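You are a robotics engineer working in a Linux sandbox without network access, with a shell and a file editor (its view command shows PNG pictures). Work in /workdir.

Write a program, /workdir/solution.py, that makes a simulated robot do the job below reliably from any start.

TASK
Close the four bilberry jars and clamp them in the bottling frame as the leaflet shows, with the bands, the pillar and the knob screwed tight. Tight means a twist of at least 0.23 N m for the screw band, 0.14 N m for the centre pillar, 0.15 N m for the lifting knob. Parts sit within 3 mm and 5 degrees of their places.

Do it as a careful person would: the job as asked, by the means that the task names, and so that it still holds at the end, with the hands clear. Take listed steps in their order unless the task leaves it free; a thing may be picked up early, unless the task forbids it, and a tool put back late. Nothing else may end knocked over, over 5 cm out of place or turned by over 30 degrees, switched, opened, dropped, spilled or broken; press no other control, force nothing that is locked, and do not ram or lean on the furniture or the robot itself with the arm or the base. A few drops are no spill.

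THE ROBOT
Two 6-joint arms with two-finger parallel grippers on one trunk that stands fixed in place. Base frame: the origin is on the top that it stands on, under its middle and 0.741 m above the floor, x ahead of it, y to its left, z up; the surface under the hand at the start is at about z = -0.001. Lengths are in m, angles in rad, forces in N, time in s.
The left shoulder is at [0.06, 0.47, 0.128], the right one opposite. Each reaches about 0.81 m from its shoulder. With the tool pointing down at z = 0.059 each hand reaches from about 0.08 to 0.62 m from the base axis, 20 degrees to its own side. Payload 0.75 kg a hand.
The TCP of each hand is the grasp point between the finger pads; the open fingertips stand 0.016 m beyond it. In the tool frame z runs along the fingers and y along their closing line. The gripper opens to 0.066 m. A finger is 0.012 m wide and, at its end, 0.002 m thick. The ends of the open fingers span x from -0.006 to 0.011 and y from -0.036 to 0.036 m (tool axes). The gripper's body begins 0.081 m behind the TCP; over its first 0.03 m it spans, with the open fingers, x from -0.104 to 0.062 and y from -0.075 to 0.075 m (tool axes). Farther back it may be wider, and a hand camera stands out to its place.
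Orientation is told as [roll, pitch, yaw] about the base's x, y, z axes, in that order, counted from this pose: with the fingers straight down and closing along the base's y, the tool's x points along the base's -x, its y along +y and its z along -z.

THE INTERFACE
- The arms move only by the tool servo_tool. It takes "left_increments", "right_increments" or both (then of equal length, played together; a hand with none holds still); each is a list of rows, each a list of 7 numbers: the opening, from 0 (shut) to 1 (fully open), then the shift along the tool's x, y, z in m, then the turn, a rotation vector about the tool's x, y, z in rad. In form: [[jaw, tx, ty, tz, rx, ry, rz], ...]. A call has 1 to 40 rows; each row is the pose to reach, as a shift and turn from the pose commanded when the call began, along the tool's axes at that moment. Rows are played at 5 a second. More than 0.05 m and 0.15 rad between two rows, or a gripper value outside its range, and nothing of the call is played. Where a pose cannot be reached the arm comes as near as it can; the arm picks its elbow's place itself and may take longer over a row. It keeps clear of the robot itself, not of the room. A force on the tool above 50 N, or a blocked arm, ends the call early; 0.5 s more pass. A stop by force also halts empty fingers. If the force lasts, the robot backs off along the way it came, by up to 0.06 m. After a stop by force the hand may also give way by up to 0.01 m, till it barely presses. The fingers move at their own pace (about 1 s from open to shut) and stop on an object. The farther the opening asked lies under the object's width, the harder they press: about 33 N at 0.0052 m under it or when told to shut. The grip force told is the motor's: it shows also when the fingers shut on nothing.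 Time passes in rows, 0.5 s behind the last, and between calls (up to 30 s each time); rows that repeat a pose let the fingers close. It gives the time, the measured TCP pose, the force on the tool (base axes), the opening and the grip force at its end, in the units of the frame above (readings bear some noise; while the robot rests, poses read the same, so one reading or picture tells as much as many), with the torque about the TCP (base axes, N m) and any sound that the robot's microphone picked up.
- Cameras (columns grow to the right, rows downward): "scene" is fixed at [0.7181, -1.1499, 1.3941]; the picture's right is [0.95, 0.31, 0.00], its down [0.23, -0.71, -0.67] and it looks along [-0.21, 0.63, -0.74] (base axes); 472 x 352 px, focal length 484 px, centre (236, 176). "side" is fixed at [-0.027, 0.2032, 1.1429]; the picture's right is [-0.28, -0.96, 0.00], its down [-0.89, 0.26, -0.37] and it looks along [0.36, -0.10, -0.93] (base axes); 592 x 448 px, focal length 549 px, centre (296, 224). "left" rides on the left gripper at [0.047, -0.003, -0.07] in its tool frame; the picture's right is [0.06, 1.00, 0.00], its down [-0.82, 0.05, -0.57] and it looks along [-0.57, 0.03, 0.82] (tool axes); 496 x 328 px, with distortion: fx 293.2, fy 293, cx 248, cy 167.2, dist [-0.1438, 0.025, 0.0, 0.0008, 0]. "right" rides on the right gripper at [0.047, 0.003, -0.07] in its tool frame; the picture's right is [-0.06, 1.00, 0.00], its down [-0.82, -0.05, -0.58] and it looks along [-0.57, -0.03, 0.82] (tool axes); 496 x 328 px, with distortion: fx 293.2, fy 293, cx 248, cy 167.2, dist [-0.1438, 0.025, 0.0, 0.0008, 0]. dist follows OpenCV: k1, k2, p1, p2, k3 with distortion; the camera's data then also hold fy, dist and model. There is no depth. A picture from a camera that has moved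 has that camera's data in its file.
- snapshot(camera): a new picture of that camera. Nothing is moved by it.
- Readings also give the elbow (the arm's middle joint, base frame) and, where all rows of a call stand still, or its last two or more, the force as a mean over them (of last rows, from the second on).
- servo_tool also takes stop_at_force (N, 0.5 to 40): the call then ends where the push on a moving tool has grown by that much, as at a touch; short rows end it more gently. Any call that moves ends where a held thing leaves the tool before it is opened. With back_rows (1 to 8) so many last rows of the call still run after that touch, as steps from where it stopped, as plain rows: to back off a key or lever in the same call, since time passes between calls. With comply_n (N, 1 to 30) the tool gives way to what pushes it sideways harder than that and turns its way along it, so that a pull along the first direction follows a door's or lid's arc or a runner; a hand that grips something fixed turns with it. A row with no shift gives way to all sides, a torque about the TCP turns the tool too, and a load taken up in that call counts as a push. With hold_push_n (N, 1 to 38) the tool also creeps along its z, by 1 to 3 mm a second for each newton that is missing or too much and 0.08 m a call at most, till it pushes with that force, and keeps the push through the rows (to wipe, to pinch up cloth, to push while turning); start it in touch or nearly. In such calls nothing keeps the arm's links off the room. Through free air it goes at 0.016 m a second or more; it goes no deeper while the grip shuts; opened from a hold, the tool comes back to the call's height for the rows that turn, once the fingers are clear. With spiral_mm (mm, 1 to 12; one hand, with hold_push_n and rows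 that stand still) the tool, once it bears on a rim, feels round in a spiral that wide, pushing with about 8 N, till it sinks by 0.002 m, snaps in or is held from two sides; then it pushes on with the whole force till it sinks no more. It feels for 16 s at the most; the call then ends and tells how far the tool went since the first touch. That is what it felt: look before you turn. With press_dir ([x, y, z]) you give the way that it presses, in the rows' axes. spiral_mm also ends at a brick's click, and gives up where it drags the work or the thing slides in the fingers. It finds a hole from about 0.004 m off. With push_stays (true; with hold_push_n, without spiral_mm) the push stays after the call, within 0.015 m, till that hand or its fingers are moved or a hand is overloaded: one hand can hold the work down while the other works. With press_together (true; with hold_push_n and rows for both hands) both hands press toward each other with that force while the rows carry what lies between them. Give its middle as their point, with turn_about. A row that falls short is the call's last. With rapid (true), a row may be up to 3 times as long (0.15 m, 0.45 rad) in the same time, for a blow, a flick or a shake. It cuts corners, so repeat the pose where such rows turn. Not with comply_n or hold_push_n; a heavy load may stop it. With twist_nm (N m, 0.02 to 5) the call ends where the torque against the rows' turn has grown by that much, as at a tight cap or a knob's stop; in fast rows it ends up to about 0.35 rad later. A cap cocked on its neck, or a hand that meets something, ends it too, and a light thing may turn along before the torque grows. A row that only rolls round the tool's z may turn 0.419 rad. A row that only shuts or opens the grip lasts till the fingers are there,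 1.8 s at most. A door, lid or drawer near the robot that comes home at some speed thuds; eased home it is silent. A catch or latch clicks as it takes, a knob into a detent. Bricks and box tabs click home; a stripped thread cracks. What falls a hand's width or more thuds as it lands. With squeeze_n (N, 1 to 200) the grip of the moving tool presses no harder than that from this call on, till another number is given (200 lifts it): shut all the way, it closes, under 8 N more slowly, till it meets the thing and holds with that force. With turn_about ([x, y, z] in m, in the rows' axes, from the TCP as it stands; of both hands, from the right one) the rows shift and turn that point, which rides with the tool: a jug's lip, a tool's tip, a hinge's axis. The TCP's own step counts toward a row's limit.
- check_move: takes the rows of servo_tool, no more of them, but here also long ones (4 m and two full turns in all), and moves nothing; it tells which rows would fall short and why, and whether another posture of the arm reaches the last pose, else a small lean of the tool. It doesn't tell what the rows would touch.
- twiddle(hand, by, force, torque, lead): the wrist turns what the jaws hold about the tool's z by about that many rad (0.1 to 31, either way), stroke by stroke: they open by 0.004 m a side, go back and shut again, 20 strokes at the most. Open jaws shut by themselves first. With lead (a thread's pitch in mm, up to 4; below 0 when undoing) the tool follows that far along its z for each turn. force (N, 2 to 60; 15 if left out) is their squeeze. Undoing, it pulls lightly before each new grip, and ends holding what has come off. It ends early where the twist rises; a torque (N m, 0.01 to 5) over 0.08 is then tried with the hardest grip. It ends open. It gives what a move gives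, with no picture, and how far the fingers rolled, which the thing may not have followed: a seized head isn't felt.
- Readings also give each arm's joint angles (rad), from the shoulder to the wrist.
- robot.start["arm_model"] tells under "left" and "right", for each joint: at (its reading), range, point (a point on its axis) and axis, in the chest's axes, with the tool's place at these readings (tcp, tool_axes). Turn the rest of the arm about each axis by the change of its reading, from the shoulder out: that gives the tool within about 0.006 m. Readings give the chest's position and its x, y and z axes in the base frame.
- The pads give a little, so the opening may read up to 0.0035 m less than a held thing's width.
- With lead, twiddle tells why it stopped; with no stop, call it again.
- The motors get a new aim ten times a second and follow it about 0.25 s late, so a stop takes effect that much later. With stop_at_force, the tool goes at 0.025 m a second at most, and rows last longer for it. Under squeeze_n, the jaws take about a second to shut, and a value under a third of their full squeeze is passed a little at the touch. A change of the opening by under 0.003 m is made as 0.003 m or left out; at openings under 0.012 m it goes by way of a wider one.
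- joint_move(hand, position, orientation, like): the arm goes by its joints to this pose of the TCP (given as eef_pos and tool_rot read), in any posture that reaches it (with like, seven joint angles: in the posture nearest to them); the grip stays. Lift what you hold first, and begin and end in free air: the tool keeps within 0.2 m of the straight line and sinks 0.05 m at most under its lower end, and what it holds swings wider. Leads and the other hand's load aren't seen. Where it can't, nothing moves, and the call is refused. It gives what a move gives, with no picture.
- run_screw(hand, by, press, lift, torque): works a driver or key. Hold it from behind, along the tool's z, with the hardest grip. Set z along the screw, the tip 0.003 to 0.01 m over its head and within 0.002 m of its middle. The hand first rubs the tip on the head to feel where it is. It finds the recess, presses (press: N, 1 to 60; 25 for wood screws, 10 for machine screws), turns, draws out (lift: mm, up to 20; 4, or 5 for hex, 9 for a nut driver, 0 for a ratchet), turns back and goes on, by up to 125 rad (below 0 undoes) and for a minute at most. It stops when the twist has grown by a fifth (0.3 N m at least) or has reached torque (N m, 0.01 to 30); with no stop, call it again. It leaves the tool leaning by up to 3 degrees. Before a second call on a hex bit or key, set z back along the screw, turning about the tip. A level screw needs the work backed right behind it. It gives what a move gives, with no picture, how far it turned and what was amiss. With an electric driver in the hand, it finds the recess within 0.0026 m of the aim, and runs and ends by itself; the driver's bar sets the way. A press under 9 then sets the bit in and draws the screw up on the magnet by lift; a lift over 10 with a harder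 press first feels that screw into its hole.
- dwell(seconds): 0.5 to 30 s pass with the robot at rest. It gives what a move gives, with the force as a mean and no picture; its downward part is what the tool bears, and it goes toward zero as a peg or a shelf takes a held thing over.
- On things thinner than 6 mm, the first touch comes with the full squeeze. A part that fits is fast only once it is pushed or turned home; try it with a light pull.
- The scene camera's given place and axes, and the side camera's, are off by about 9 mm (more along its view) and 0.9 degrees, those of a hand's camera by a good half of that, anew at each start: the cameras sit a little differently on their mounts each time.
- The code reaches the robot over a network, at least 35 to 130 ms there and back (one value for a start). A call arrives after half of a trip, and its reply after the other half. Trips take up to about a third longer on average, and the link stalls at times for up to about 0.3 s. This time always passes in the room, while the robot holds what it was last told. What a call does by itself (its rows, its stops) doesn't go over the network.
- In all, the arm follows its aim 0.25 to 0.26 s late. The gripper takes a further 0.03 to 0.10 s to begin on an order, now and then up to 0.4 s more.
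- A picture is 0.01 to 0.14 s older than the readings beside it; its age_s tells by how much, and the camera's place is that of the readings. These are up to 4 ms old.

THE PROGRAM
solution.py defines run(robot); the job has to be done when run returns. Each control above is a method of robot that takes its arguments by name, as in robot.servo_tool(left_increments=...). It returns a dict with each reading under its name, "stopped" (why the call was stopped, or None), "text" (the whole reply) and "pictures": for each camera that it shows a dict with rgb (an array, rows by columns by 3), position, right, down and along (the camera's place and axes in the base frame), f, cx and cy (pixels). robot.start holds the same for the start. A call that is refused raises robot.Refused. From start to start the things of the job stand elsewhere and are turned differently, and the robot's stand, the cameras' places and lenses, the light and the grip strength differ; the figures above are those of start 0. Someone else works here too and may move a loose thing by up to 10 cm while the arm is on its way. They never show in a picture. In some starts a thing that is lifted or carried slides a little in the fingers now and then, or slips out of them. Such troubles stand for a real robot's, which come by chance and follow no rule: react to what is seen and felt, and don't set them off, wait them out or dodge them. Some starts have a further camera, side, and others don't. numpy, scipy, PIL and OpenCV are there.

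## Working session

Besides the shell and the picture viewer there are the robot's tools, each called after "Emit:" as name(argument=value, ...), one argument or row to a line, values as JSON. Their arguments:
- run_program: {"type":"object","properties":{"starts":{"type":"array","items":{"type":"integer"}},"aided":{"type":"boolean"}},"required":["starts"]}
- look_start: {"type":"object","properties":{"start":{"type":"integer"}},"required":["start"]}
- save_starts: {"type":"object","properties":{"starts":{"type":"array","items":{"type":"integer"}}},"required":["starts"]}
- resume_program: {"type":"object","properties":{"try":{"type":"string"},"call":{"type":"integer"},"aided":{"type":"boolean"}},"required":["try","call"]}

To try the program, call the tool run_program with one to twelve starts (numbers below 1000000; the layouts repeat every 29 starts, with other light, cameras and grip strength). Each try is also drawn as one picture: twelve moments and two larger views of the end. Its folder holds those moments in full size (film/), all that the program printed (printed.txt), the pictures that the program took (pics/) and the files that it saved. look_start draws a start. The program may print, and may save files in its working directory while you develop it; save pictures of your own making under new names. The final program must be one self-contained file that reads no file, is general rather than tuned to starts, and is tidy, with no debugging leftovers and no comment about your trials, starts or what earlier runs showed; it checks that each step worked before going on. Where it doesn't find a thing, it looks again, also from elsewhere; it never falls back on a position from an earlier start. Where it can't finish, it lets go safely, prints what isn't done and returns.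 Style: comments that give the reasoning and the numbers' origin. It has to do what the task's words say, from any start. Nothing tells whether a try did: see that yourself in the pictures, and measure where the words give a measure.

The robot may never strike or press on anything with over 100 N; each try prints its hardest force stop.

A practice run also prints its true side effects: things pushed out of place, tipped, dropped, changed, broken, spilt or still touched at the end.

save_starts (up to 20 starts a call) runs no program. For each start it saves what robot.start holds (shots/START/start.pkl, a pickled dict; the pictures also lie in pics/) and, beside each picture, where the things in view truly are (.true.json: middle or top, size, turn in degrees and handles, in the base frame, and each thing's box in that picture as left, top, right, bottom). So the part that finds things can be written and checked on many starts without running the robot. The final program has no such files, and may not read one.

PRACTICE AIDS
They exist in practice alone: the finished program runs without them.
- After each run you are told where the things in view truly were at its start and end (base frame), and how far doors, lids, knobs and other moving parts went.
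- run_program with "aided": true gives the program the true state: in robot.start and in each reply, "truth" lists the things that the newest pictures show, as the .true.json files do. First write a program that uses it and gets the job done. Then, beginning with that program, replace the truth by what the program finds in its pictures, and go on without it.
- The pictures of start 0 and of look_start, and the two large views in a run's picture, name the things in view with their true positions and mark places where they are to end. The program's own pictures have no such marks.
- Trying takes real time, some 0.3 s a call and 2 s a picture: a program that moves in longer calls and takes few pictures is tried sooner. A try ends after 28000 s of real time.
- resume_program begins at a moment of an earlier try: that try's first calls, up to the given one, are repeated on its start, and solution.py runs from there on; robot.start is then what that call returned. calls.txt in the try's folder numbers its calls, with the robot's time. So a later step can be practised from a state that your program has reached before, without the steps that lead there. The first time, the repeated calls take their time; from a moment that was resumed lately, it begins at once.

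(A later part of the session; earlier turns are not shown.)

View /tmp/m.png

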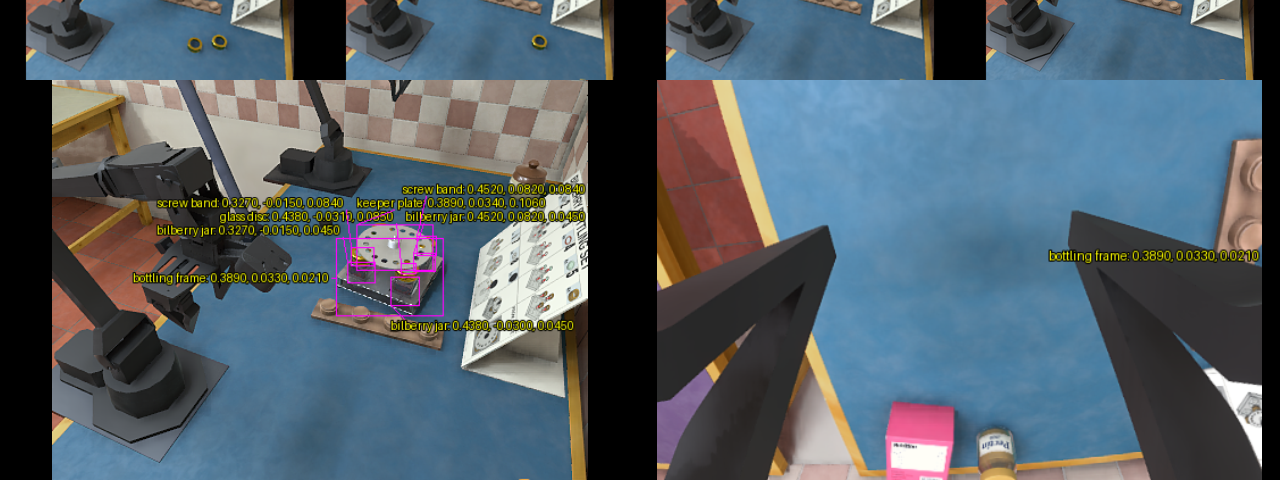

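```bash
cd /workdir && cat src/i_job.py
```

```text
# ----------------------------------------------------------------------------------------
# Handling one part
# ----------------------------------------------------------------------------------------


def approach(arm, tcp, axes):
    """Level to above a pose, then down to it."""
    over = arm.within_reach(np.array([*tcp[:2], arm.tcp[2]]), axes), axes
    if arm.go(between((arm.tcp, arm.axes), over, 0.025, 0.13) + between(over, (tcp, axes), 0.012, 0.13)):
        arm.fix_command()
        arm.line(tcp, axes, 0.012)


def tilted_back(arm, point, axes, drop):
    """The axes that turn into the given ones while the shoulder lowers a point by `drop`."""
    motion = arm.motion_at(point)[:, 1]
    return rotation(motion[3:] * drop / motion[2]) @ axes


def straddle(arm, aim, axes, grounded):
    """Lowers the open fingers to a grip; if `grounded`, till their tips stand on what bears the part."""
    for _ in range(3):  # the shoulder sticks and slips, and may end some millimetres too deep
        arm.creep(PADS, aim + 0.007 * UP, tilted_back(arm, PADS, axes, 0.007))
        arm.centre(PADS, aim, 0.0008)
        arm.lower(PADS, aim[2], 0.005 * grounded)
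        arm.poise()
        if grounded or arm.tool.at(PADS)[2] > aim[2] - 0.002:
            break


def level_axes(arm, axes, seat, rise):
    """The planned axes, corrected for how the part sits in the fingers, as far as reach allows."""
    for share in (1, 0.5, 0):
        level = rotation(share * (arm.grip is not CRADLE) * np.cross(axes @ arm.held.axes[:, 2], UP)) @ axes
        if seat.shape is JAR:
            level = about_z(wrap(yaw_of(seat.axes) - yaw_of(level @ arm.held.axes), np.pi / 2)) @ level
        if arm.reaches(seat.top + rise * UP - level @ arm.held.top, level):
            break
    return level


def set_down(arm, axes, seat, fit):
    """Centres the held part over its seat and lowers it till it rests. Tells how much too high."""
    foot, aim = arm.held.foot, seat.foot
    axes, hook = level_axes(arm, axes, seat, fit.entry + 0.01), np.zeros(3)
    if fit is FITS[RING]:
        # The ring's free side goes first, low and a little too far, and is drawn back against the neck.
        axes, hook = rotation(0.05 * ahead_of(axes)) @ axes, -0.0015 * axes[:, 1] * [1, 1, 0]
    rest = max(fit.thread, fit.ledge + ((foot - FINGER[1:3]) @ axes[2]).max())
    entry = max(fit.entry, rest)
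    inside = max(entry - 0.006, rest)

    def height():
        log('  pose', (arm.tool.at(foot) - aim) @ about_z(yaw_of(axes)) * 1e3, 'tilt', ((arm.axes @ arm.held.axes)[:2, 2] * 1e3).round(), 'F', arm.force.round(), 'w', arm.width)
        return arm.tool.at(foot)[2] - aim[2]

    def sink(level, passed, radii):
        """Lowers the part toward a level, and stirs it while it rests on a rim above `passed`."""
        for radius in (0, *radii):
            if radius:
                log('  STIR', radius)
                arm.stir(foot, aim, radius, 16, True)
            arm.lower(foot, aim[2] + level, 0.005 if level == rest else 0.001)
            if height() < passed:
                return True
        return False

    start = tilted_back(arm, foot, axes, 0.01)
    approach(arm, aim + hook + (entry + 0.014) * UP - start @ foot, start)
    arm.creep(foot, aim + hook + (entry + 0.009) * UP, start)
    arm.centre(foot, aim + hook + entry * UP, 0.0005 if fit.entry else 0.005)
    if sink(inside, max(entry - 0.0025, inside + 0.002), (0.004, 0.006, 0.008) if fit.entry else ()) and inside > rest:
        if inside > rest + 0.004:
            arm.creep(foot, np.array([*arm.tool.at(foot)[:2], aim[2] + rest + 0.003]), axes, 0.01)
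        sink(rest, rest + 0.0035, (0.003, 0.005))
    if hook.any():
        shake = np.outer([0, 1, -1, 0.5, 0], MM * ahead_of(axes))
        arm.sway(foot, np.linspace(0, aim - 0.8 * hook - arm.tool.at(foot), 5) + shake, True)
    return height() - rest


def let_go(arm):
    """Opens the fingers a little, draws them up clear and backs off to where the camera sees the part."""
    grip, arm.held = arm.grip, None
    arm.poise()
    arm.set_fingers(OPEN if grip is CRADLE else min(arm.width + (0.012 if grip.y else 0.008), OPEN))
    clear = arm.tcp + (grip.touch + grip.beyond + 0.012) * UP
    arm.line(arm.within_reach(clear, arm.axes), arm.axes, 0.012)
    arm.grip, arm.opening = None, OPEN
    back = clear + 0.015 * UP - 0.025 * ahead_of(arm.axes) + grip.y * arm.axes[:, 1]
    arm.line(arm.within_reach(back, arm.axes), arm.axes)


def tighten(arm, torque):
    """Turns on in small steps with the hardest grip, well past a torque or till the pads slip.
    Tells whether the torque was passed; the wrist's own friction adds up to 0.06 N m to the reading."""
    arm.set_fingers(0, 200)
    goal, end, most = 1.4 * torque + 0.06, arm.angles[5] + 0.25, 0.0
    for _ in range(25):
        # The wrist gives by about a tenth of a rad for each N m.
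        stopped = arm.roll(np.clip(0.1 * (goal + 0.02 - arm.twist), 0.008, 0.03), 0.01)
        most = max(most, arm.twist)
        log('    tight R %.3f tq %.2f' % (arm.angles[5], arm.twist), arm.force.round(), arm.width)
        if stopped or most > goal or arm.angles[5] > end:
            break
    return most > 1.1 * torque + 0.06


def grip_anew(arm, axes, top, first_roll):
    """Opens, rolls the wrist back and shuts again on a part that stands on its thread."""
    grip, point = arm.grip, np.array([0, 0, TIP - arm.grip.beyond])
    # The grip has drawn the hand onto the part's axis, so that is where it stays.
    middle = np.array([*arm.tool.at(point)[:2], top - grip.touch])
    for _ in range(3):
        arm.poise()
        arm.set_fingers(min(grip.width + 0.012, OPEN))
        if not arm.command_known:
            arm.fix_command()
        if norm((middle - arm.tool.at(point)) * [1, 1, 0.6]) > 0.0025 or norm(arm.axes[:, 2] - axes[:, 2]) > 0.03:
            arm.creep(point, middle, rotation(np.cross(arm.axes[:, 2], axes[:, 2])) @ arm.axes, 0.01)
            arm.centre(point, middle, MM)
        # Sixths of a turn bring the pads back on the pillar's flats.
        arm.roll(-np.pi / 3 * max((arm.angles[5] - first_roll) // (np.pi / 3), 0), 0.4)
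        arm.lower(point, middle[2])
        arm.set_fingers(0, grip.squeeze)
        if abs(arm.width - grip.width) < 0.004:
            return True
        log('  REGRIP', arm.width)
        middle[2] -= 0.002
    return False


def screw(arm, axes, seat, rolls):
    """Screws down the part that the hand has set on its thread, stroke by stroke between two
    rolls of the wrist. It has to come tight at the thread's end, neither before nor never."""
    fit, held, turned = FITS[seat.shape], arm.held, 0.0
    whole = 2 * np.pi * fit.thread / fit.pitch
    arm.held = None  # whatever happens now, it must not be carried off
    for _ in range(80):
        begin = arm.angles[5]
        arm.poise(sinking=True)
        stopped = arm.roll(max(rolls[1] - begin, 0), 0.1, fit.pitch, twist_nm=0.12)
        if stopped and turned + arm.angles[5] - begin < 0.6 * whole:
            # It binds early, as when cocked; turned back a little, it finds its thread.
            log('  BINDS')
            arm.roll(max(rolls[0] - arm.angles[5], -0.8), 0.1, fit.pitch)
        elif stopped and tighten(arm, fit.torque):
            log('  SCREWED', seat.shape.name, turned + arm.angles[5] - begin, arm.twist, (arm.tcp[2] - TIP + arm.grip.beyond + arm.grip.touch - seat.top[2]) * 1e3)
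            return
        turned += arm.angles[5] - begin
        log('  stroke %.2f R %.2f' % (turned, arm.angles[5]), (arm.tool.at([0, 0, TIP - arm.grip.beyond]) + arm.grip.touch * UP - seat.top) * 1e3, (arm.axes[:2, 2] * 1e3).round(), arm.force.round(), arm.width, state(seat))
        if turned > 2 * whole + 4 * np.pi:
            arm.held = held
            raise Trouble(f"the {seat.shape.name} does not take its thread")
        if not grip_anew(arm, axes, seat.top[2] + fit.thread * max(1 - turned / whole, 0), rolls[0]):
            break
    raise Stuck(f"the {seat.shape.name} could not be screwed home")


# ----------------------------------------------------------------------------------------
# The job
# ----------------------------------------------------------------------------------------

# Poses as Arm.polar_pose takes them. The first looks sweep the table; the last five go round
# the frame with the wrist turned ever farther, which tells the joints' offsets apart.
PARKED = (0.0, 0.2, 0.3, -0.1)
SWEEP = [(inward, 0.2, 0.3, -0.15) for inward in (-0.7, -0.2, 0.3, 0.8, 1.3, 1.85)]
ROUND = [(1.15, 0.38, 0.26, 0, 1.0), (1.0, 0.42, 0.26, 0, 0.2), (0.9, 0.42, 0.26, 0.1, -0.6),
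         (0.9, 0.42, 0.26, 0, -1.4), (1.0, 0.42, 0.24, -0.1, -2.3)]


class Job:
    def __init__(self, robot):
        self.robot = robot
        self.arms = [Arm(robot, "left"), Arm(robot, "right")]
        self.scene = Scene(self.arms)
        self.busy = self.arms[1]  # the arm that is not parked
        self.frame_lost = False

    def look(self, arm):
        return View(arm, self.robot.snapshot(camera=arm.name)["pictures"][arm.name])

    def check_hold(self, arm):
        """Fingers that have lost a part either meet or do not press."""
        if arm.held and arm.grip is not CRADLE and (arm.width < 0.0015 or arm.pinch < 3):
            part, arm.held = arm.tool.outside(arm.held), None
            raise self.scene.lose(part, "slipped out of the fingers")

    def travel(self, arm, tcp, axes):
        """A long way. Only one arm is ever over the work; the other is parked first."""
        if self.busy not in (arm, None):
            self.park()
        self.busy = arm
        # Not every stop has a cause: a soft ring counts as having left the tool whenever it yields.
        for _ in range(4):
            if not arm.command_known and arm.tcp[2] > 0.05:
                arm.fix_command()
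            mapped = self.scene.room is not None
            stopped = arm.go(route(self.scene, arm, tcp, axes) if mapped else arm.arc((arm.tcp, arm.axes), (tcp, axes)))
            self.check_hold(arm)
            if not stopped:
                return
            if norm(arm.tcp - arm.within_reach(tcp, axes)) < 0.015:
                arm.fix_command()
                return
            if "robot's body" in stopped and gap_to_trunk(arm.tcp) < 0.15:
                arm.line(arm.tcp + [0, np.copysign(0.02, arm.tcp[1]), 0], arm.axes)
        raise Trouble(f"the {arm.name} arm did not get through: {stopped}")

    def park(self):
        if self.busy:
            self.travel(self.busy, *self.busy.polar_pose(*PARKED))
            self.busy.command_known = False  # a stop of the other arm resets this one's command too
        self.busy = None

    def tour(self, arm, poses):
        views = []
        for pose in poses:
            self.travel(arm, *pose)
            views.append(self.look(arm))
        arm.table_tint = arm.table_tint or table_tint(views)
        return views

    def sweep(self, arm):
        return self.tour(arm, [arm.polar_pose(*pose) for pose in SWEEP + ROUND])

    def look_round(self, place):
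        """Views of a place and of some 15 cm round it, from three sides."""
        arm, turns = min(self.arms, key=lambda arm: norm(place - arm.links.shoulder)), np.linspace(-2.4, 2.4, 17)
        axes = tool_axes(arm.bearing_to(place) + turns)
        tcp = cruising(self.scene, arm, place * [1, 1, 0] - 0.11 * ahead_of(axes), axes)
        costs = crowding(self.scene, tcp, axes) + 100 * ~arm.reaches(tcp, axes) + turns**2 / 2
        chosen = []
        for _ in range(3):
            chosen.append(costs.argmin())
            costs += 5 * (abs(turns - turns[chosen[-1]]) < 0.8)
        return self.tour(arm, [(tcp[k], axes[k]) for k in sorted(chosen)])

    def survey(self):
        views = []
        for arm in self.arms:
            own = self.sweep(arm)
            if not self.scene.calibrate(own):
                raise Stuck("the bottling frame was not found")
            views += own
        self.scene.adjust(views)
        self.scene.take_stock(views)
        if closer := [view for shape in PARTS for view in self.follow_hints(shape)]:
            self.scene.map_room(views + closer)

    def search(self, shape):
        """Looks for missing parts: closely at the likely places, then over the whole table anew."""
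        scene = self.scene
        for anew in (False, True):
            if anew and scene.missing(shape):
                scene.find(shape, [view for arm in self.arms for view in self.sweep(arm)])
            self.follow_hints(shape)

    def follow_hints(self, shape):
        views = []
        for place in self.scene.hints[shape][:4]:
            if self.scene.missing(shape):
                log('SEARCH', shape.name, False, place * 1e3)
                views += self.look_round(place)
                self.scene.find(shape, views[-3:])
        self.scene.hints[shape] = []
        return views

    def find_frame(self):
        """Looks for the frame from three sides, in case that it has been moved."""
        found = [self.scene.follow_frame(view) or self.scene.follow_frame(view, shift=0.04)
                 for view in self.look_round(self.scene.frame.top)]
        self.frame_lost = not any(found)

    def locate(self, arm, part, axes, shift, turn):
        """Measures a loose part anew, and returns the tool's axes, squared with its flats if it has any."""
        seen = sight_loose(self.look(arm), part, shift, turn, self.scene.tall([part]))
        show('take', seen)
        if not is_there(seen):
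            raise self.scene.lose(part, "is not where it was")
        change = rotation_vector(seen.thing.axes @ part.axes.T)
        part.become(seen.thing)
        if norm(change) > 0.15:
            raise Trouble(f"the {part.shape.name} needs another grip")
        return about_z(change[2]) @ axes

    def take(self, part, leg):
        scene, arm, grip, axes = self.scene, leg.arm, leg.grip, leg.take
        log('=====', part.shape.name, arm.name, 'lean', tilt_of(axes), 'cost', leg.cost, part.top * 1e3, leg.target.top * 1e3)
        self.travel(arm, first_look(scene, part, grip, axes), axes)
        axes = self.locate(arm, part, axes, 0.005, 0.2)
        arm.grip, arm.opening = grip, grip.gape
        approach(arm, grip_place(part, grip, axes) + (grip.touch + grip.beyond + 0.012) * UP, axes)
        axes = self.locate(arm, part, axes, 0.002, 0.05)
        aim = grip_place(part, grip, axes) + axes @ PADS
        # A ring is too low for a grip by sight alone; but on a jar there is nothing to stand on.
        straddle(arm, aim, axes, part.shape is RING and part.top[2] < scene.frame.top[2] + 0.01)
        arm.set_fingers(grip.width if grip is CRADLE else 0, grip.squeeze)
        log('  shut', (arm.tool.at(PADS) - aim) @ axes * 1e3, arm.force.round(), arm.width, arm.pinch)
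        if abs(arm.width - grip.width) > min(0.003, grip.width / 2) or (grip is CRADLE and arm.pinch > 5):
            raise Trouble(f"the fingers did not close properly on the {part.shape.name}")
        top = aim + axes @ [grip.x - PADS[0], 0, -grip.beyond] + grip.touch * UP
        arm.held = arm.tool.inside(Thing(part.shape, top, about_z(yaw_of(arm.axes) + np.pi / 2)))
        arm.held.top[1] = grip.y
        scene.loose.remove(part)
        scene.hints[part.shape].append(part.top)
        # The first rows are short, so that a ring slides gently off its peg.
        arm.go([(arm.within_reach(arm.tcp + rise * MM * UP, axes), arm.axes) for rise in (1, 3, 6, 9, 12, 18, 26, 36, 50)])
        self.check_hold(arm)
        if abs(arm.width - grip.width) > 0.004:
            arm.lower(PADS, aim[2])
            arm.held = None
            raise scene.lose(part, "slid in the fingers")

    def sight_held(self, view):
        """Measures how the part sits in the fingers; it may have slid or swung about their closing line."""
        arm, part = view.arm, view.arm.tool.outside(view.arm.held)
        flat = part.shape in (RING, DISC)
        swing = 0.01 if part.shape is KNOB else 0.04  # its few, soft edges cannot tell a lean
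        spread = np.array([0.002, 0.0005, 0.003, 0.08, 0.12, 0] if flat else [0.002, 0.0005, 0.002, 0.005, swing, 0.005])
        slide = np.eye(6)[2] * arm.grip.touch / 4
        seen = Sighting(view, part, spread, axes=view.tool)
        slid = Sighting(view, part.moved(-slide), 3 * spread + slide / 2, axes=view.tool)
        seen = slid if slid.support > seen.support + 0.08 else seen
        show('held', seen)
        if not is_there(seen, 0.42 if part.shape is KNOB else 0.55):
            raise Trouble(f"the {part.shape.name} does not show in the fingers")
        arm.held = arm.tool.inside(seen.thing)
        return seen.thing

    def sight_stack(self, view, stack, others=()):
        """Measures the frame and the uppermost part of a stack anew."""
        missed = self.scene.follow_frame(view, others) is False and not self.scene.follow_frame(view, others, 0.008)
        if len(stack) > 1:
            guess = self.scene.seat(stack, stack[-1].shape)
            guess.shape = MOUTH if guess.shape is JAR else guess.shape
            seen = Sighting(view, guess, standing(MM), others)
            show('target', seen)
            if seen.support > 0.5 and seen.seen > 0.5:
                stack[-1].become(seen.thing)
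                return
        if missed:
            self.frame_lost = True
            raise Trouble("the bottling frame is not where it was")

    def lay(self, leg):
        """Lays the held part on the table and returns it."""
        arm, spot = leg.arm, leg.target
        self.travel(arm, grip_place(spot, leg.grip, leg.put) + 0.04 * UP, leg.put)
        set_down(arm, leg.put, spot, Fit())
        spot.axes = about_z(yaw_of(arm.axes @ arm.held.axes))
        self.scene.loose.append(spot)
        if arm.grip is CRADLE:
            self.shed_ring(arm, spot)
        let_go(arm)
        return spot

    def shed_ring(self, arm, ring):
        """A cradled ring may stay wedged on one finger, 1 cm up; a light squeeze springs it free."""
        arm.poise()
        for squeeze in (0.04, 0.037, 0.034, 0.03):
            arm.set_fingers(OPEN)
            seen = Sighting(self.look(arm), ring, [0.005, 0.005, 0.005, 0.02, 0.02, 0])
            show('shed', seen)
            if seen.support > 0.5 and seen.thing.top[2] < ring.top[2] + 0.005:
                ring.top[:2] = seen.thing.top[:2]
                return
            log('  WEDGED')
            arm.set_fingers(squeeze)

    def put(self, leg, stack):
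        """Sets the held part on its stack, screws it tight if it has a thread, and checks it."""
        scene, arm, shape = self.scene, leg.arm, leg.target.shape
        self.travel(arm, lookout(scene, leg.target, leg.grip, leg.put), leg.put)
        view = self.look(arm)
        part = self.sight_held(view)
        if shape is not PLATE:
            self.sight_stack(view, stack, [part] * (shape is not RING))
        seat, fit = scene.seat(stack, shape), FITS[shape]
        if shape in (DISC, BAND):  # should it have to come off again, what lies under it may come along
            scene.doubted.append(stack[-1])
        excess = set_down(arm, leg.put, seat, fit)
        self.check_hold(arm)
        if excess > 0.005:
            raise Trouble(f"the {shape.name} does not go in")
        if fit.thread:
            screw(arm, leg.put, seat, stroke_range(scene, arm, stack, tilt_of(leg.put)))
        if shape is PILLAR:
            seat.axes = about_z(yaw_of(arm.axes) + np.pi / 2)
        let_go(arm)
        log('  ex %.1f' % (excess * 1e3))
        # A part that came tight at its thread's end is home; the others are looked at.
        stack.append(seat if fit.thread else self.inspect(arm, stack, shape))
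        log('  PUT', shape.name, state(seat))

    def inspect(self, arm, stack, shape):
        """Returns the part on its seat if it shows there, home and level; in doubt it looks twice."""
        scene, sightings, errors = self.scene, [], []
        for second in (False, True):
            if second:
                arm.line(arm.within_reach(arm.tcp + 0.02 * UP - 0.04 * ahead_of(arm.axes), arm.axes), arm.axes)
            view = self.look(arm)
            scene.follow_frame(view, [scene.seat(stack, shape)])
            seat = scene.seat(stack, shape)
            seen = sight_seated(view, seat, scene.tall(stack))
            show('set', seen)
            log('  RESULT', shape.name, (seen.thing.top - seat.top) * 1e3, 'tilt %.1f' % np.degrees(tilt_of(seen.thing.axes)), 'sup %.2f' % seen.support, state(seat))
            if is_there(seen):
                sightings.append(seen)
                errors.append((seen.thing.top - seat.top, seen.thing.axes[:, 2]))
                off, normal = np.mean(errors, 0)
                # A disc that leans on its soft ring by up to 7 degrees is pressed level by the band.
                if norm(normal[:2]) < (0.12 if shape is DISC else 0.052) and norm(off[:2]) < 0.0035 and off[2] < 0.003:
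                    return seat
        if not sightings:
            raise scene.lose(seat, "is not on its seat")
        scene.loose.append(max(sightings, key=lambda seen: seen.support).thing)
        raise Trouble(f"the {shape.name} sits askew")

    def fit(self, part, stack):
        """Brings one part onto its stack, by way of a handier place if need be."""
        scene, seat = self.scene, self.scene.seat(stack, part.shape)
        for _ in range(2):
            if not (leg := detour(scene, self.arms, part, seat)):
                break
            self.take(part, leg)
            part = self.lay(leg)
        leg = best_leg(scene, self.arms, part, GRIPS[part.shape], seat)
        if leg.cost == np.inf:
            raise Trouble(f"the {part.shape.name} or its place is out of reach")
        if stack[-1] in scene.doubted and part.gap(seat.top) > 0:
            self.travel(leg.arm, first_look(scene, seat, leg.grip, leg.put), leg.put)
            under = stack.pop()
            stack.append(self.inspect(leg.arm, stack, under.shape))
        if part.shape is PLATE:  # in the hand it hides the frame, so that is measured now
            self.travel(leg.arm, lookout(scene, seat, leg.grip, leg.put), leg.put)
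            self.sight_stack(self.look(leg.arm), stack)
        self.take(part, leg)
        self.put(leg, stack)

    def free_hand(self):
        """Lays on the table what a hand still carries, or else just opens it and draws it back."""
        arm = self.busy
        try:
            if arm and arm.held:
                self.scene.lose(self.lay(way_to_table(self.scene, arm)), "was laid down")
        except Trouble:
            if arm.held:
                raise
        if arm and arm.grip:
            let_go(arm)

    def assemble(self):
        """Fits the parts kind by kind. After a trouble it starts over from what it then sees."""
        scene, troubles = self.scene, dict.fromkeys(PARTS, 0)
        while shape := next(filter(scene.waiting, PARTS), None):
            try:
                if self.frame_lost:
                    self.find_frame()
                if scene.hints[shape] or not scene.lying(shape):
                    self.search(shape)
                if scene.lying(shape):
                    self.fit(*next_pair(scene, self.arms, shape))
                elif scene.waiting(shape):
                    raise Stuck(f"a {shape.name} was not found")
            except Trouble as trouble:
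                log('TROUBLE', trouble)
                troubles[shape] += 1
                if troubles[shape] > 15:
                    raise
                self.free_hand()
            save(self)
```

```bash
cd /workdir && cat src/b_arm.py
```

```text
# ----------------------------------------------------------------------------------------
# Moving an arm
# ----------------------------------------------------------------------------------------

OPEN = 0.066  # the gripper's full opening
TIP = 0.016  # the fingertips stand this far beyond the TCP
SHOULDER, ROLL = np.eye(6)[[1, 5]]
STIFFNESS = 250  # of the shoulder, in N m for each rad


def gap_to_trunk(points):
    """The trunk is a tube, 5 cm thick, that leans back by 17 degrees from 9 cm over the origin."""
    return norm(np.cross(points - 0.09 * UP, about_y(-0.3)[:, 2])) - 0.025


class Lag:
    """How far a joint's command has to lie beyond the angle at which it is to rest.

    Gravity pulls each joint below its command and friction holds it back against the way it
    last went; at the stretched shoulder the two ways lie 0.045 rad (25 mm) apart. The first
    guesses below are this kind of arm's; a Kalman filter for each joint rescales them from
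    every free move and keeps a drifting rest, which also takes up a load's weight.
    """

    SAG = np.array([0, -0.057, -0.016, 0, 0, 0])  # rad per m of gravity's lever
    PLAY = np.array([0.003, 0.009, 0.008, 0.003, 0.006, 0.003])  # half of friction's band
    PLAY_PER_LEVER = np.array([0, 0.026, 0, 0, 0, 0])
    SCATTER = 0.004  # of the place where a joint comes to rest

    def __init__(self):
        self.state = np.tile([0.0, 1.0, 1.0], (6, 1))  # rest, factor of SAG, factor of PLAY
        self.spread = np.tile(np.diag([0.002**2, 0.3**2, 0.4**2]), (6, 1, 1))

    def terms(self, levers, way):
        play = self.PLAY + self.PLAY_PER_LEVER * abs(levers)
        return np.stack([np.ones(6), self.SAG * levers, way * play], 1)

    def expected(self, levers, way):
        return (self.terms(levers, way) * self.state).sum(1)

    def loosen(self, by):
        self.spread[:, 0, 0] += np.square(by)

    def learn(self, levers, way, lag, moved):
        self.loosen((self.SAG != 0) * min(0.0005 + 0.01 * abs(moved).max(), 0.002) + 0.0002)
        terms = self.terms(levers, way)
        for j in np.flatnonzero((abs(way) > 0.99) & (moved * way > 0.002)):
            pull = self.spread[j] @ terms[j]
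            gain = pull / (terms[j] @ pull + self.SCATTER**2)
            self.state[j] += gain * np.clip(lag[j] - terms[j] @ self.state[j], -0.015, 0.015)
            self.spread[j] -= np.outer(gain, pull)


class Arm:
    """One arm. Poses given to it and read from it are true ones, as far as calibrated."""

    def __init__(self, robot, name):
        self.robot, self.name = robot, name
        self.links = Links(robot.start["arm_model"][name], np.array(robot.start["chest position"]))
        self.side = np.sign(self.links.shoulder[1])
        # The joints' offsets (6), the foot's shift and turn (6), the camera's shift and turn (6).
        self.errors = np.zeros(18)
        self.lag, self.way = Lag(), np.zeros(6)
        self.opening, self.squeeze = OPEN, None
        self.grip = self.held = None  # how it holds a part, and that part in the tool frame
        self.table_tint = None  # as its camera shows it
        self.read(robot.start)
        self.command = self.read_pose
        self.command_known = False
        picture = robot.start["pictures"][name]
        tcp, axes = self.read_pose
        camera = np.column_stack([picture[axis] for axis in ("right", "down", "along")])
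        self.told_mount = axes.T @ (picture["position"] - tcp), rotation(rotation_vector(axes.T @ camera))

    def read(self, reply):
        def value(key):
            return np.array(reply[f"{self.name}_{key}"])

        self.read_pose = value("eef_pos"), Rotation.from_euler("xyz", value("tool_rot")).as_matrix() @ DOWN
        self.angles = self.links.angles(value("joint angles"))
        self.force, self.moment = value("wrist_force"), value("moment")
        self.width, self.pinch = float(value("gripper_width")), float(value("grasp_force"))

    def true_pose(self, angles, read_pose):
        """The pose reading is finer than the angles, so it is corrected, not replaced."""
        (ideal, real), (ideal_axes, real_axes) = self.links.pose([angles, angles + self.errors[:6]])
        shoulder, tilt = self.links.shoulder, rotation(self.errors[9:12])
        return (shoulder + self.errors[6:9] + tilt @ (read_pose[0] + real - ideal - shoulder),
                tilt @ real_axes @ ideal_axes.T @ read_pose[1])

    @property
    def tcp(self):
        return self.true_pose(self.angles, self.read_pose)[0]

    @property
    def axes(self):
        return self.true_pose(self.angles, self.read_pose)[1]

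    @property
    def tool(self):
        return Thing(None, self.tcp, self.axes)

    def mount(self):
        """The camera's place and axes in the tool frame."""
        return self.told_mount[0] + self.errors[12:15], rotation(self.errors[15:]) @ self.told_mount[1]

    def bearing_to(self, point):
        return bearing(point[:2] - self.links.shoulder[:2])

    def angles_for(self, tcp, axes):
        """The readings at which the tool truly has this pose."""
        shoulder, tilt = self.links.shoulder, rotation(self.errors[9:12])
        return self.links.solve(shoulder + (tcp - shoulder - self.errors[6:9]) @ tilt, tilt.T @ axes) - self.errors[:6]

    def reaches(self, tcp, axes):
        """Whether poses lie inside the joints' ranges, with elbow and wrist not quite straight and
        the axes of forearm and hand 5 cm from the trunk."""
        angles = self.angles_for(tcp, axes)
        inside = ((angles > self.links.low + 0.05) & (angles < self.links.high - 0.05)).all(-1)
        elbow, wrist = self.links.chain(angles)[:2]
        clear = gap_to_trunk(np.array([*np.linspace(elbow, wrist, 6), (wrist + tcp) / 2])).min(0) > 0.05
        return inside & clear & (angles[..., 2] + min(self.errors[2], 0) > 0.15) & (angles[..., 4] > 0.3)

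    def within_reach(self, tcp, axes, elbow=0.3):
        """The place drawn toward the shoulder, as far as it takes to keep the elbow this bent."""
        upper, fore, hand = self.links.lengths
        wrist = tcp - hand * axes[..., 2] - self.links.shoulder - self.errors[6:9]
        most = np.sqrt(upper**2 + fore**2 + 2 * upper * fore * np.cos(elbow) - wrist[..., 2] ** 2)
        return tcp - unit(wrist * [1, 1, 0]) * np.maximum(norm(wrist[..., :2]) - most, 0)[..., None]

    def polar_pose(self, inward, radius, height, lean=0.0, turn=0.0):
        """A pose told from the shoulder; its angles count toward the other arm."""
        angle = -self.side * inward
        place = self.links.shoulder * [1, 1, 0] + [radius * np.cos(angle), radius * np.sin(angle), height]
        return place, tool_axes(angle - self.side * turn, lean)

    def play(self, poses, turn=0.145, **options):
        """Commands raw poses, in rows as short as the robot asks. Returns why it stopped early, or None."""
        poses = [pose for pair in itertools.pairwise([self.command, *poses]) for pose in between(*pair, 0.048, turn)]
        if self.squeeze:
            options["squeeze_n"] = self.squeeze
        for first in range(0, len(poses), 40):
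            part = poses[first:first + 40]
            place, axes = self.command
            rows = [[float(np.clip(self.opening / OPEN, 0, 1)), *(axes.T @ (p - place)).tolist(),
                     *rotation_vector(axes.T @ a).tolist()] for p, a in part]
            reply = self.robot.servo_tool(**{f"{self.name}_increments": rows}, **options)
            self.read(reply)
            stopped = reply["stopped"] or ("out of reach" if "out of reach" in reply["text"] else None)
            if stopped:
                # After a stop the robot commands about the pose that it has reached.
                self.command, self.command_known = self.read_pose, False
                return stopped
            self.command = part[-1]
        return None

    def follow(self, path, free=True, extra=0.0, **options):
        """Goes through joint readings, each commanded ahead by its lag and by `extra`."""
        begin = before = self.angles
        poses, command = [], self.links.solve(*self.command)
        for angles in path:
            self.way = np.clip(self.way + (angles - before) / 0.001, -1, 1)
            before, last = angles, command
            command = angles + self.lag.expected(self.links.levers(angles), self.way) + extra
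            command[2] = max(command[2], 0.08)  # a straight elbow could flip over
            # A nearly straight elbow makes the torque of a brisk move read as a large force.
            pace = [0.08, 0.15 * np.sin(np.clip(min(command[2], last[2]), 0.2, 1.5))]
            steps = np.linspace(last, command, int((abs(command - last)[1:3] / pace).max()) + 2)
            poses += [self.links.pose(step) for step in steps[1:]]
        stopped = self.play(poses + poses[-1:], **options)
        if free and not stopped:
            self.lag.learn(self.links.levers(self.angles), self.way, command - self.angles, self.angles - begin)
        return stopped

    def nudge(self, changes, **options):
        """Moves the joints by small changes. Whatever lag or push they have now is kept."""
        lag = self.links.solve(*self.command) - self.angles
        return self.follow(self.angles + changes, False, lag - self.lag.expected(self.links.levers(self.angles), self.way),
                           **options)

    def motion_at(self, point):
        """How each joint shifts a point of the tool (given in the tool frame) and turns it."""
        return carried(self.axes @ point) @ self.links.jacobian(self.angles + self.errors[:6])

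    def creep(self, point, aim, axes, tilt=0.05):
        """A short, exact move, which brings a point of the tool to `aim`.

        If it can be helped, no joint with much friction turns back, for that would miss by a
        millimetre or two; the wrist makes up for it, and may `tilt` the tool that much.
        """
        weights = np.array([1, 1, 0.5] + [MM / tilt] * 3)
        miss = np.concatenate([aim - self.tool.at(point), rotation_vector(axes @ self.axes.T)])
        sticky, free = np.array([0, 1, 1, 0, 1, 0]) * self.way, np.array([1e-6, 1, 1, 1, 1, 1])
        onward = lsq_linear(weights[:, None] * self.motion_at(point), weights * miss,
                            (-free * (sticky <= 0), free * (sticky >= 0)), "bvls", 1e-14)
        change = onward.x if norm(onward.fun) < MM else np.linalg.solve(self.motion_at(point), miss)
        rows = int(norm(miss[:3]) / 0.004) + 1
        return self.nudge(np.arange(1, rows + 1)[:, None] / rows * change)

    @property
    def burden(self):
        """The torque with which the shoulder presses the tool down, beyond its friction of 1.3 N m.
        The readings are the joints' torques, told as a force and a moment at the wrist."""
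        wrist, axes = self.links.chain(self.angles)[1::3]
        return max(-axes[1] @ (np.cross(wrist - self.links.shoulder, self.force) + self.moment) - 1.3, 0)

    def poise(self, changes=np.zeros((1, 6)), sinking=False):
        """Commands small changes of the joints, counted from the middle of friction's band, where
        a joint neither pushes nor creeps. A `sinking` shoulder's count from the band's lower end,
        and it goes on pressing with up to 1 N m."""
        levers, way, command = self.links.levers(self.angles), SHOULDER * sinking, self.links.solve(*self.command)
        rest = np.where((self.way != 0) | changes.any(0), self.angles + self.lag.expected(levers, 0), command)
        rest[1] = (command + self.lag.expected(levers, way) - self.lag.expected(levers, self.way))[1]
        rest[1] -= max(self.burden - sinking, 0) / STIFFNESS
        self.way = way
        return self.play([self.links.pose(rest + change) for change in [*changes, changes[-1]]])

    def sway(self, point, offsets, sinking=False):
        """Moves a point of the tool through level offsets from where it is, by the wrist alone.
        Returns by how much the wrist's joints fell short."""
        wrist = offsets * [1, 1, 0] @ np.linalg.inv(self.motion_at(point)[[0, 1, 5], 3:]).T
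        expected = self.angles[3:] + wrist[-1]
        self.poise(np.pad(wrist, [(0, 0), (3, 0)]), sinking)
        return expected - self.angles[3:]

    def stir(self, point, aim, radius, rows, sinking=False):
        """Lets a point of the tool spiral in on `aim`, which shakes the wrist free of its friction."""
        spiral = np.linspace(radius, 0, rows)[:, None] * about_z(np.arange(rows) * 0.6 * np.pi)[..., 0]
        return self.sway(point, aim - self.tool.at(point) + spiral, sinking)

    def centre(self, point, aim, within=0.0005):
        """Brings a point of the tool to where `lower` will take it on to `aim`.

        The joints stick and slip in steps of some 1.5 mm, but a spiral from twice that ends
        within about 0.5 mm; a worse one is done again.
        """
        for attempt in range(8):
            here, descent = self.tool.at(point), self.motion_at(point)[:3, 1]
            start = aim + descent * (here - aim)[2] / descent[2]
            log('    centre', (here - start)[:2] * 1e3)
            if norm(start - here) < within * (1 + attempt / 8):
                break
            self.lag.state[3:, 0] += 0.3 * self.stir(point, start, 0.0028, 8)

    def lower(self, point, height, beyond=0.0):
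        """Lowers a point of the tool to a height and gently `beyond` it, or till it bears on something.

        The shoulder alone moves. The other joints rest in their friction, so the way is exact.
        """
        lever = -self.motion_at(point)[2, 1]
        for _ in range(12):
            above = self.tool.at(point)[2] - height
            if above + beyond < 0.0012 or self.burden > 2 * lever:
                break
            step = np.clip(above, min(beyond, 0.0025), 0.009)
            self.poise(np.linspace(0, step / lever, int(step / 0.003) + 2)[:, None] * SHOULDER, True)
            log('    lower', step * 1e3, (self.tool.at(point)[2] - height) * 1e3, self.burden / lever)

    @property
    def twist(self):
        """The torque with which the wrist screws in, its own friction included."""
        return -self.moment @ self.read_pose[1][:, 2]

    def roll(self, by, step, lead=0.0, **options):
        """Rolls the wrist by `step` a row; the shoulder follows a thread down by `lead` a turn."""
        way = ROLL - SHOULDER * lead / (2 * np.pi) / self.links.jacobian(self.angles)[2, 1]
        command, angles = self.links.solve(*self.command), np.linspace(0, by, int(abs(by) / step) + 2)
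        return self.play([self.links.pose(command + angle * way) for angle in [*angles[1:], by]], 0.41, **options)

    def go(self, poses, **options):
        return self.follow([self.angles_for(*pose) for pose in poses], **options)

    def line(self, tcp, axes, step=0.02, **options):
        """Goes straight to a pose, by `step` in each fifth of a second."""
        return self.go(between((self.tcp, self.axes), (tcp, axes), step, 0.13), **options)

    def arc(self, start, end):
        """The way between two poses round the shoulder, on which no joint passes its end."""
        places, axes = (np.array(pair) for pair in zip(start, end))
        angles, offsets = self.angles_for(places, axes), places - self.links.shoulder
        polar = np.column_stack([bearing(offsets), norm(offsets[:, :2]), offsets[:, 2]])
        yaws = angles[:, 0] - angles[:, 5]
        tilts = about_z(-yaws) @ axes
        tilting = rotation_vector(tilts[1] @ tilts[0].T)
        length = norm((polar[1] - polar[0]) * [polar[:, 1].max(), 1, 1])
        count = int(max(length / 0.035, (abs(yaws[1] - yaws[0]) + norm(tilting)) / 0.13)) + 1
        poses = []
        for share in np.arange(1, count + 1) / count:
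            angle, radius, height = polar[0] + share * (polar[1] - polar[0])
            place = self.links.shoulder + [radius * np.cos(angle), radius * np.sin(angle), height]
            poses.append((place, about_z(yaws[0] + share * (yaws[1] - yaws[0])) @ rotation(share * tilting) @ tilts[0]))
        return poses

    def fix_command(self):
        """Rows count from the commanded pose, which no reading tells; a joint move sets it."""
        place, axes = self.links.pose(self.angles + self.lag.expected(self.links.levers(self.angles), 0))
        try:
            reply = self.robot.joint_move(hand=self.name, position=place.tolist(),
                                          orientation=Rotation.from_matrix(axes @ DOWN).as_euler("xyz").tolist())
        except self.robot.Refused:
            self.lag.loosen(0.005)
            return
        self.read(reply)
        self.way, self.command_known = np.zeros(6), not reply["stopped"]
        self.command = (place, axes) if self.command_known else self.read_pose

    def set_fingers(self, opening, squeeze=None):
        self.opening, self.squeeze = opening, squeeze or self.squeeze
        self.play([self.command] * 2)


def between(start, end, step, turn):
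    """Evenly spaced poses after `start` up to `end`, no farther apart than step and turn."""
    shift, turning = end[0] - start[0], rotation_vector(start[1].T @ end[1])
    count = int(max(norm(shift) / step, norm(turning) / turn)) + 1
    return [(start[0] + s * shift, start[1] @ rotation(s * turning)) for s in np.arange(1, count + 1) / count]
```

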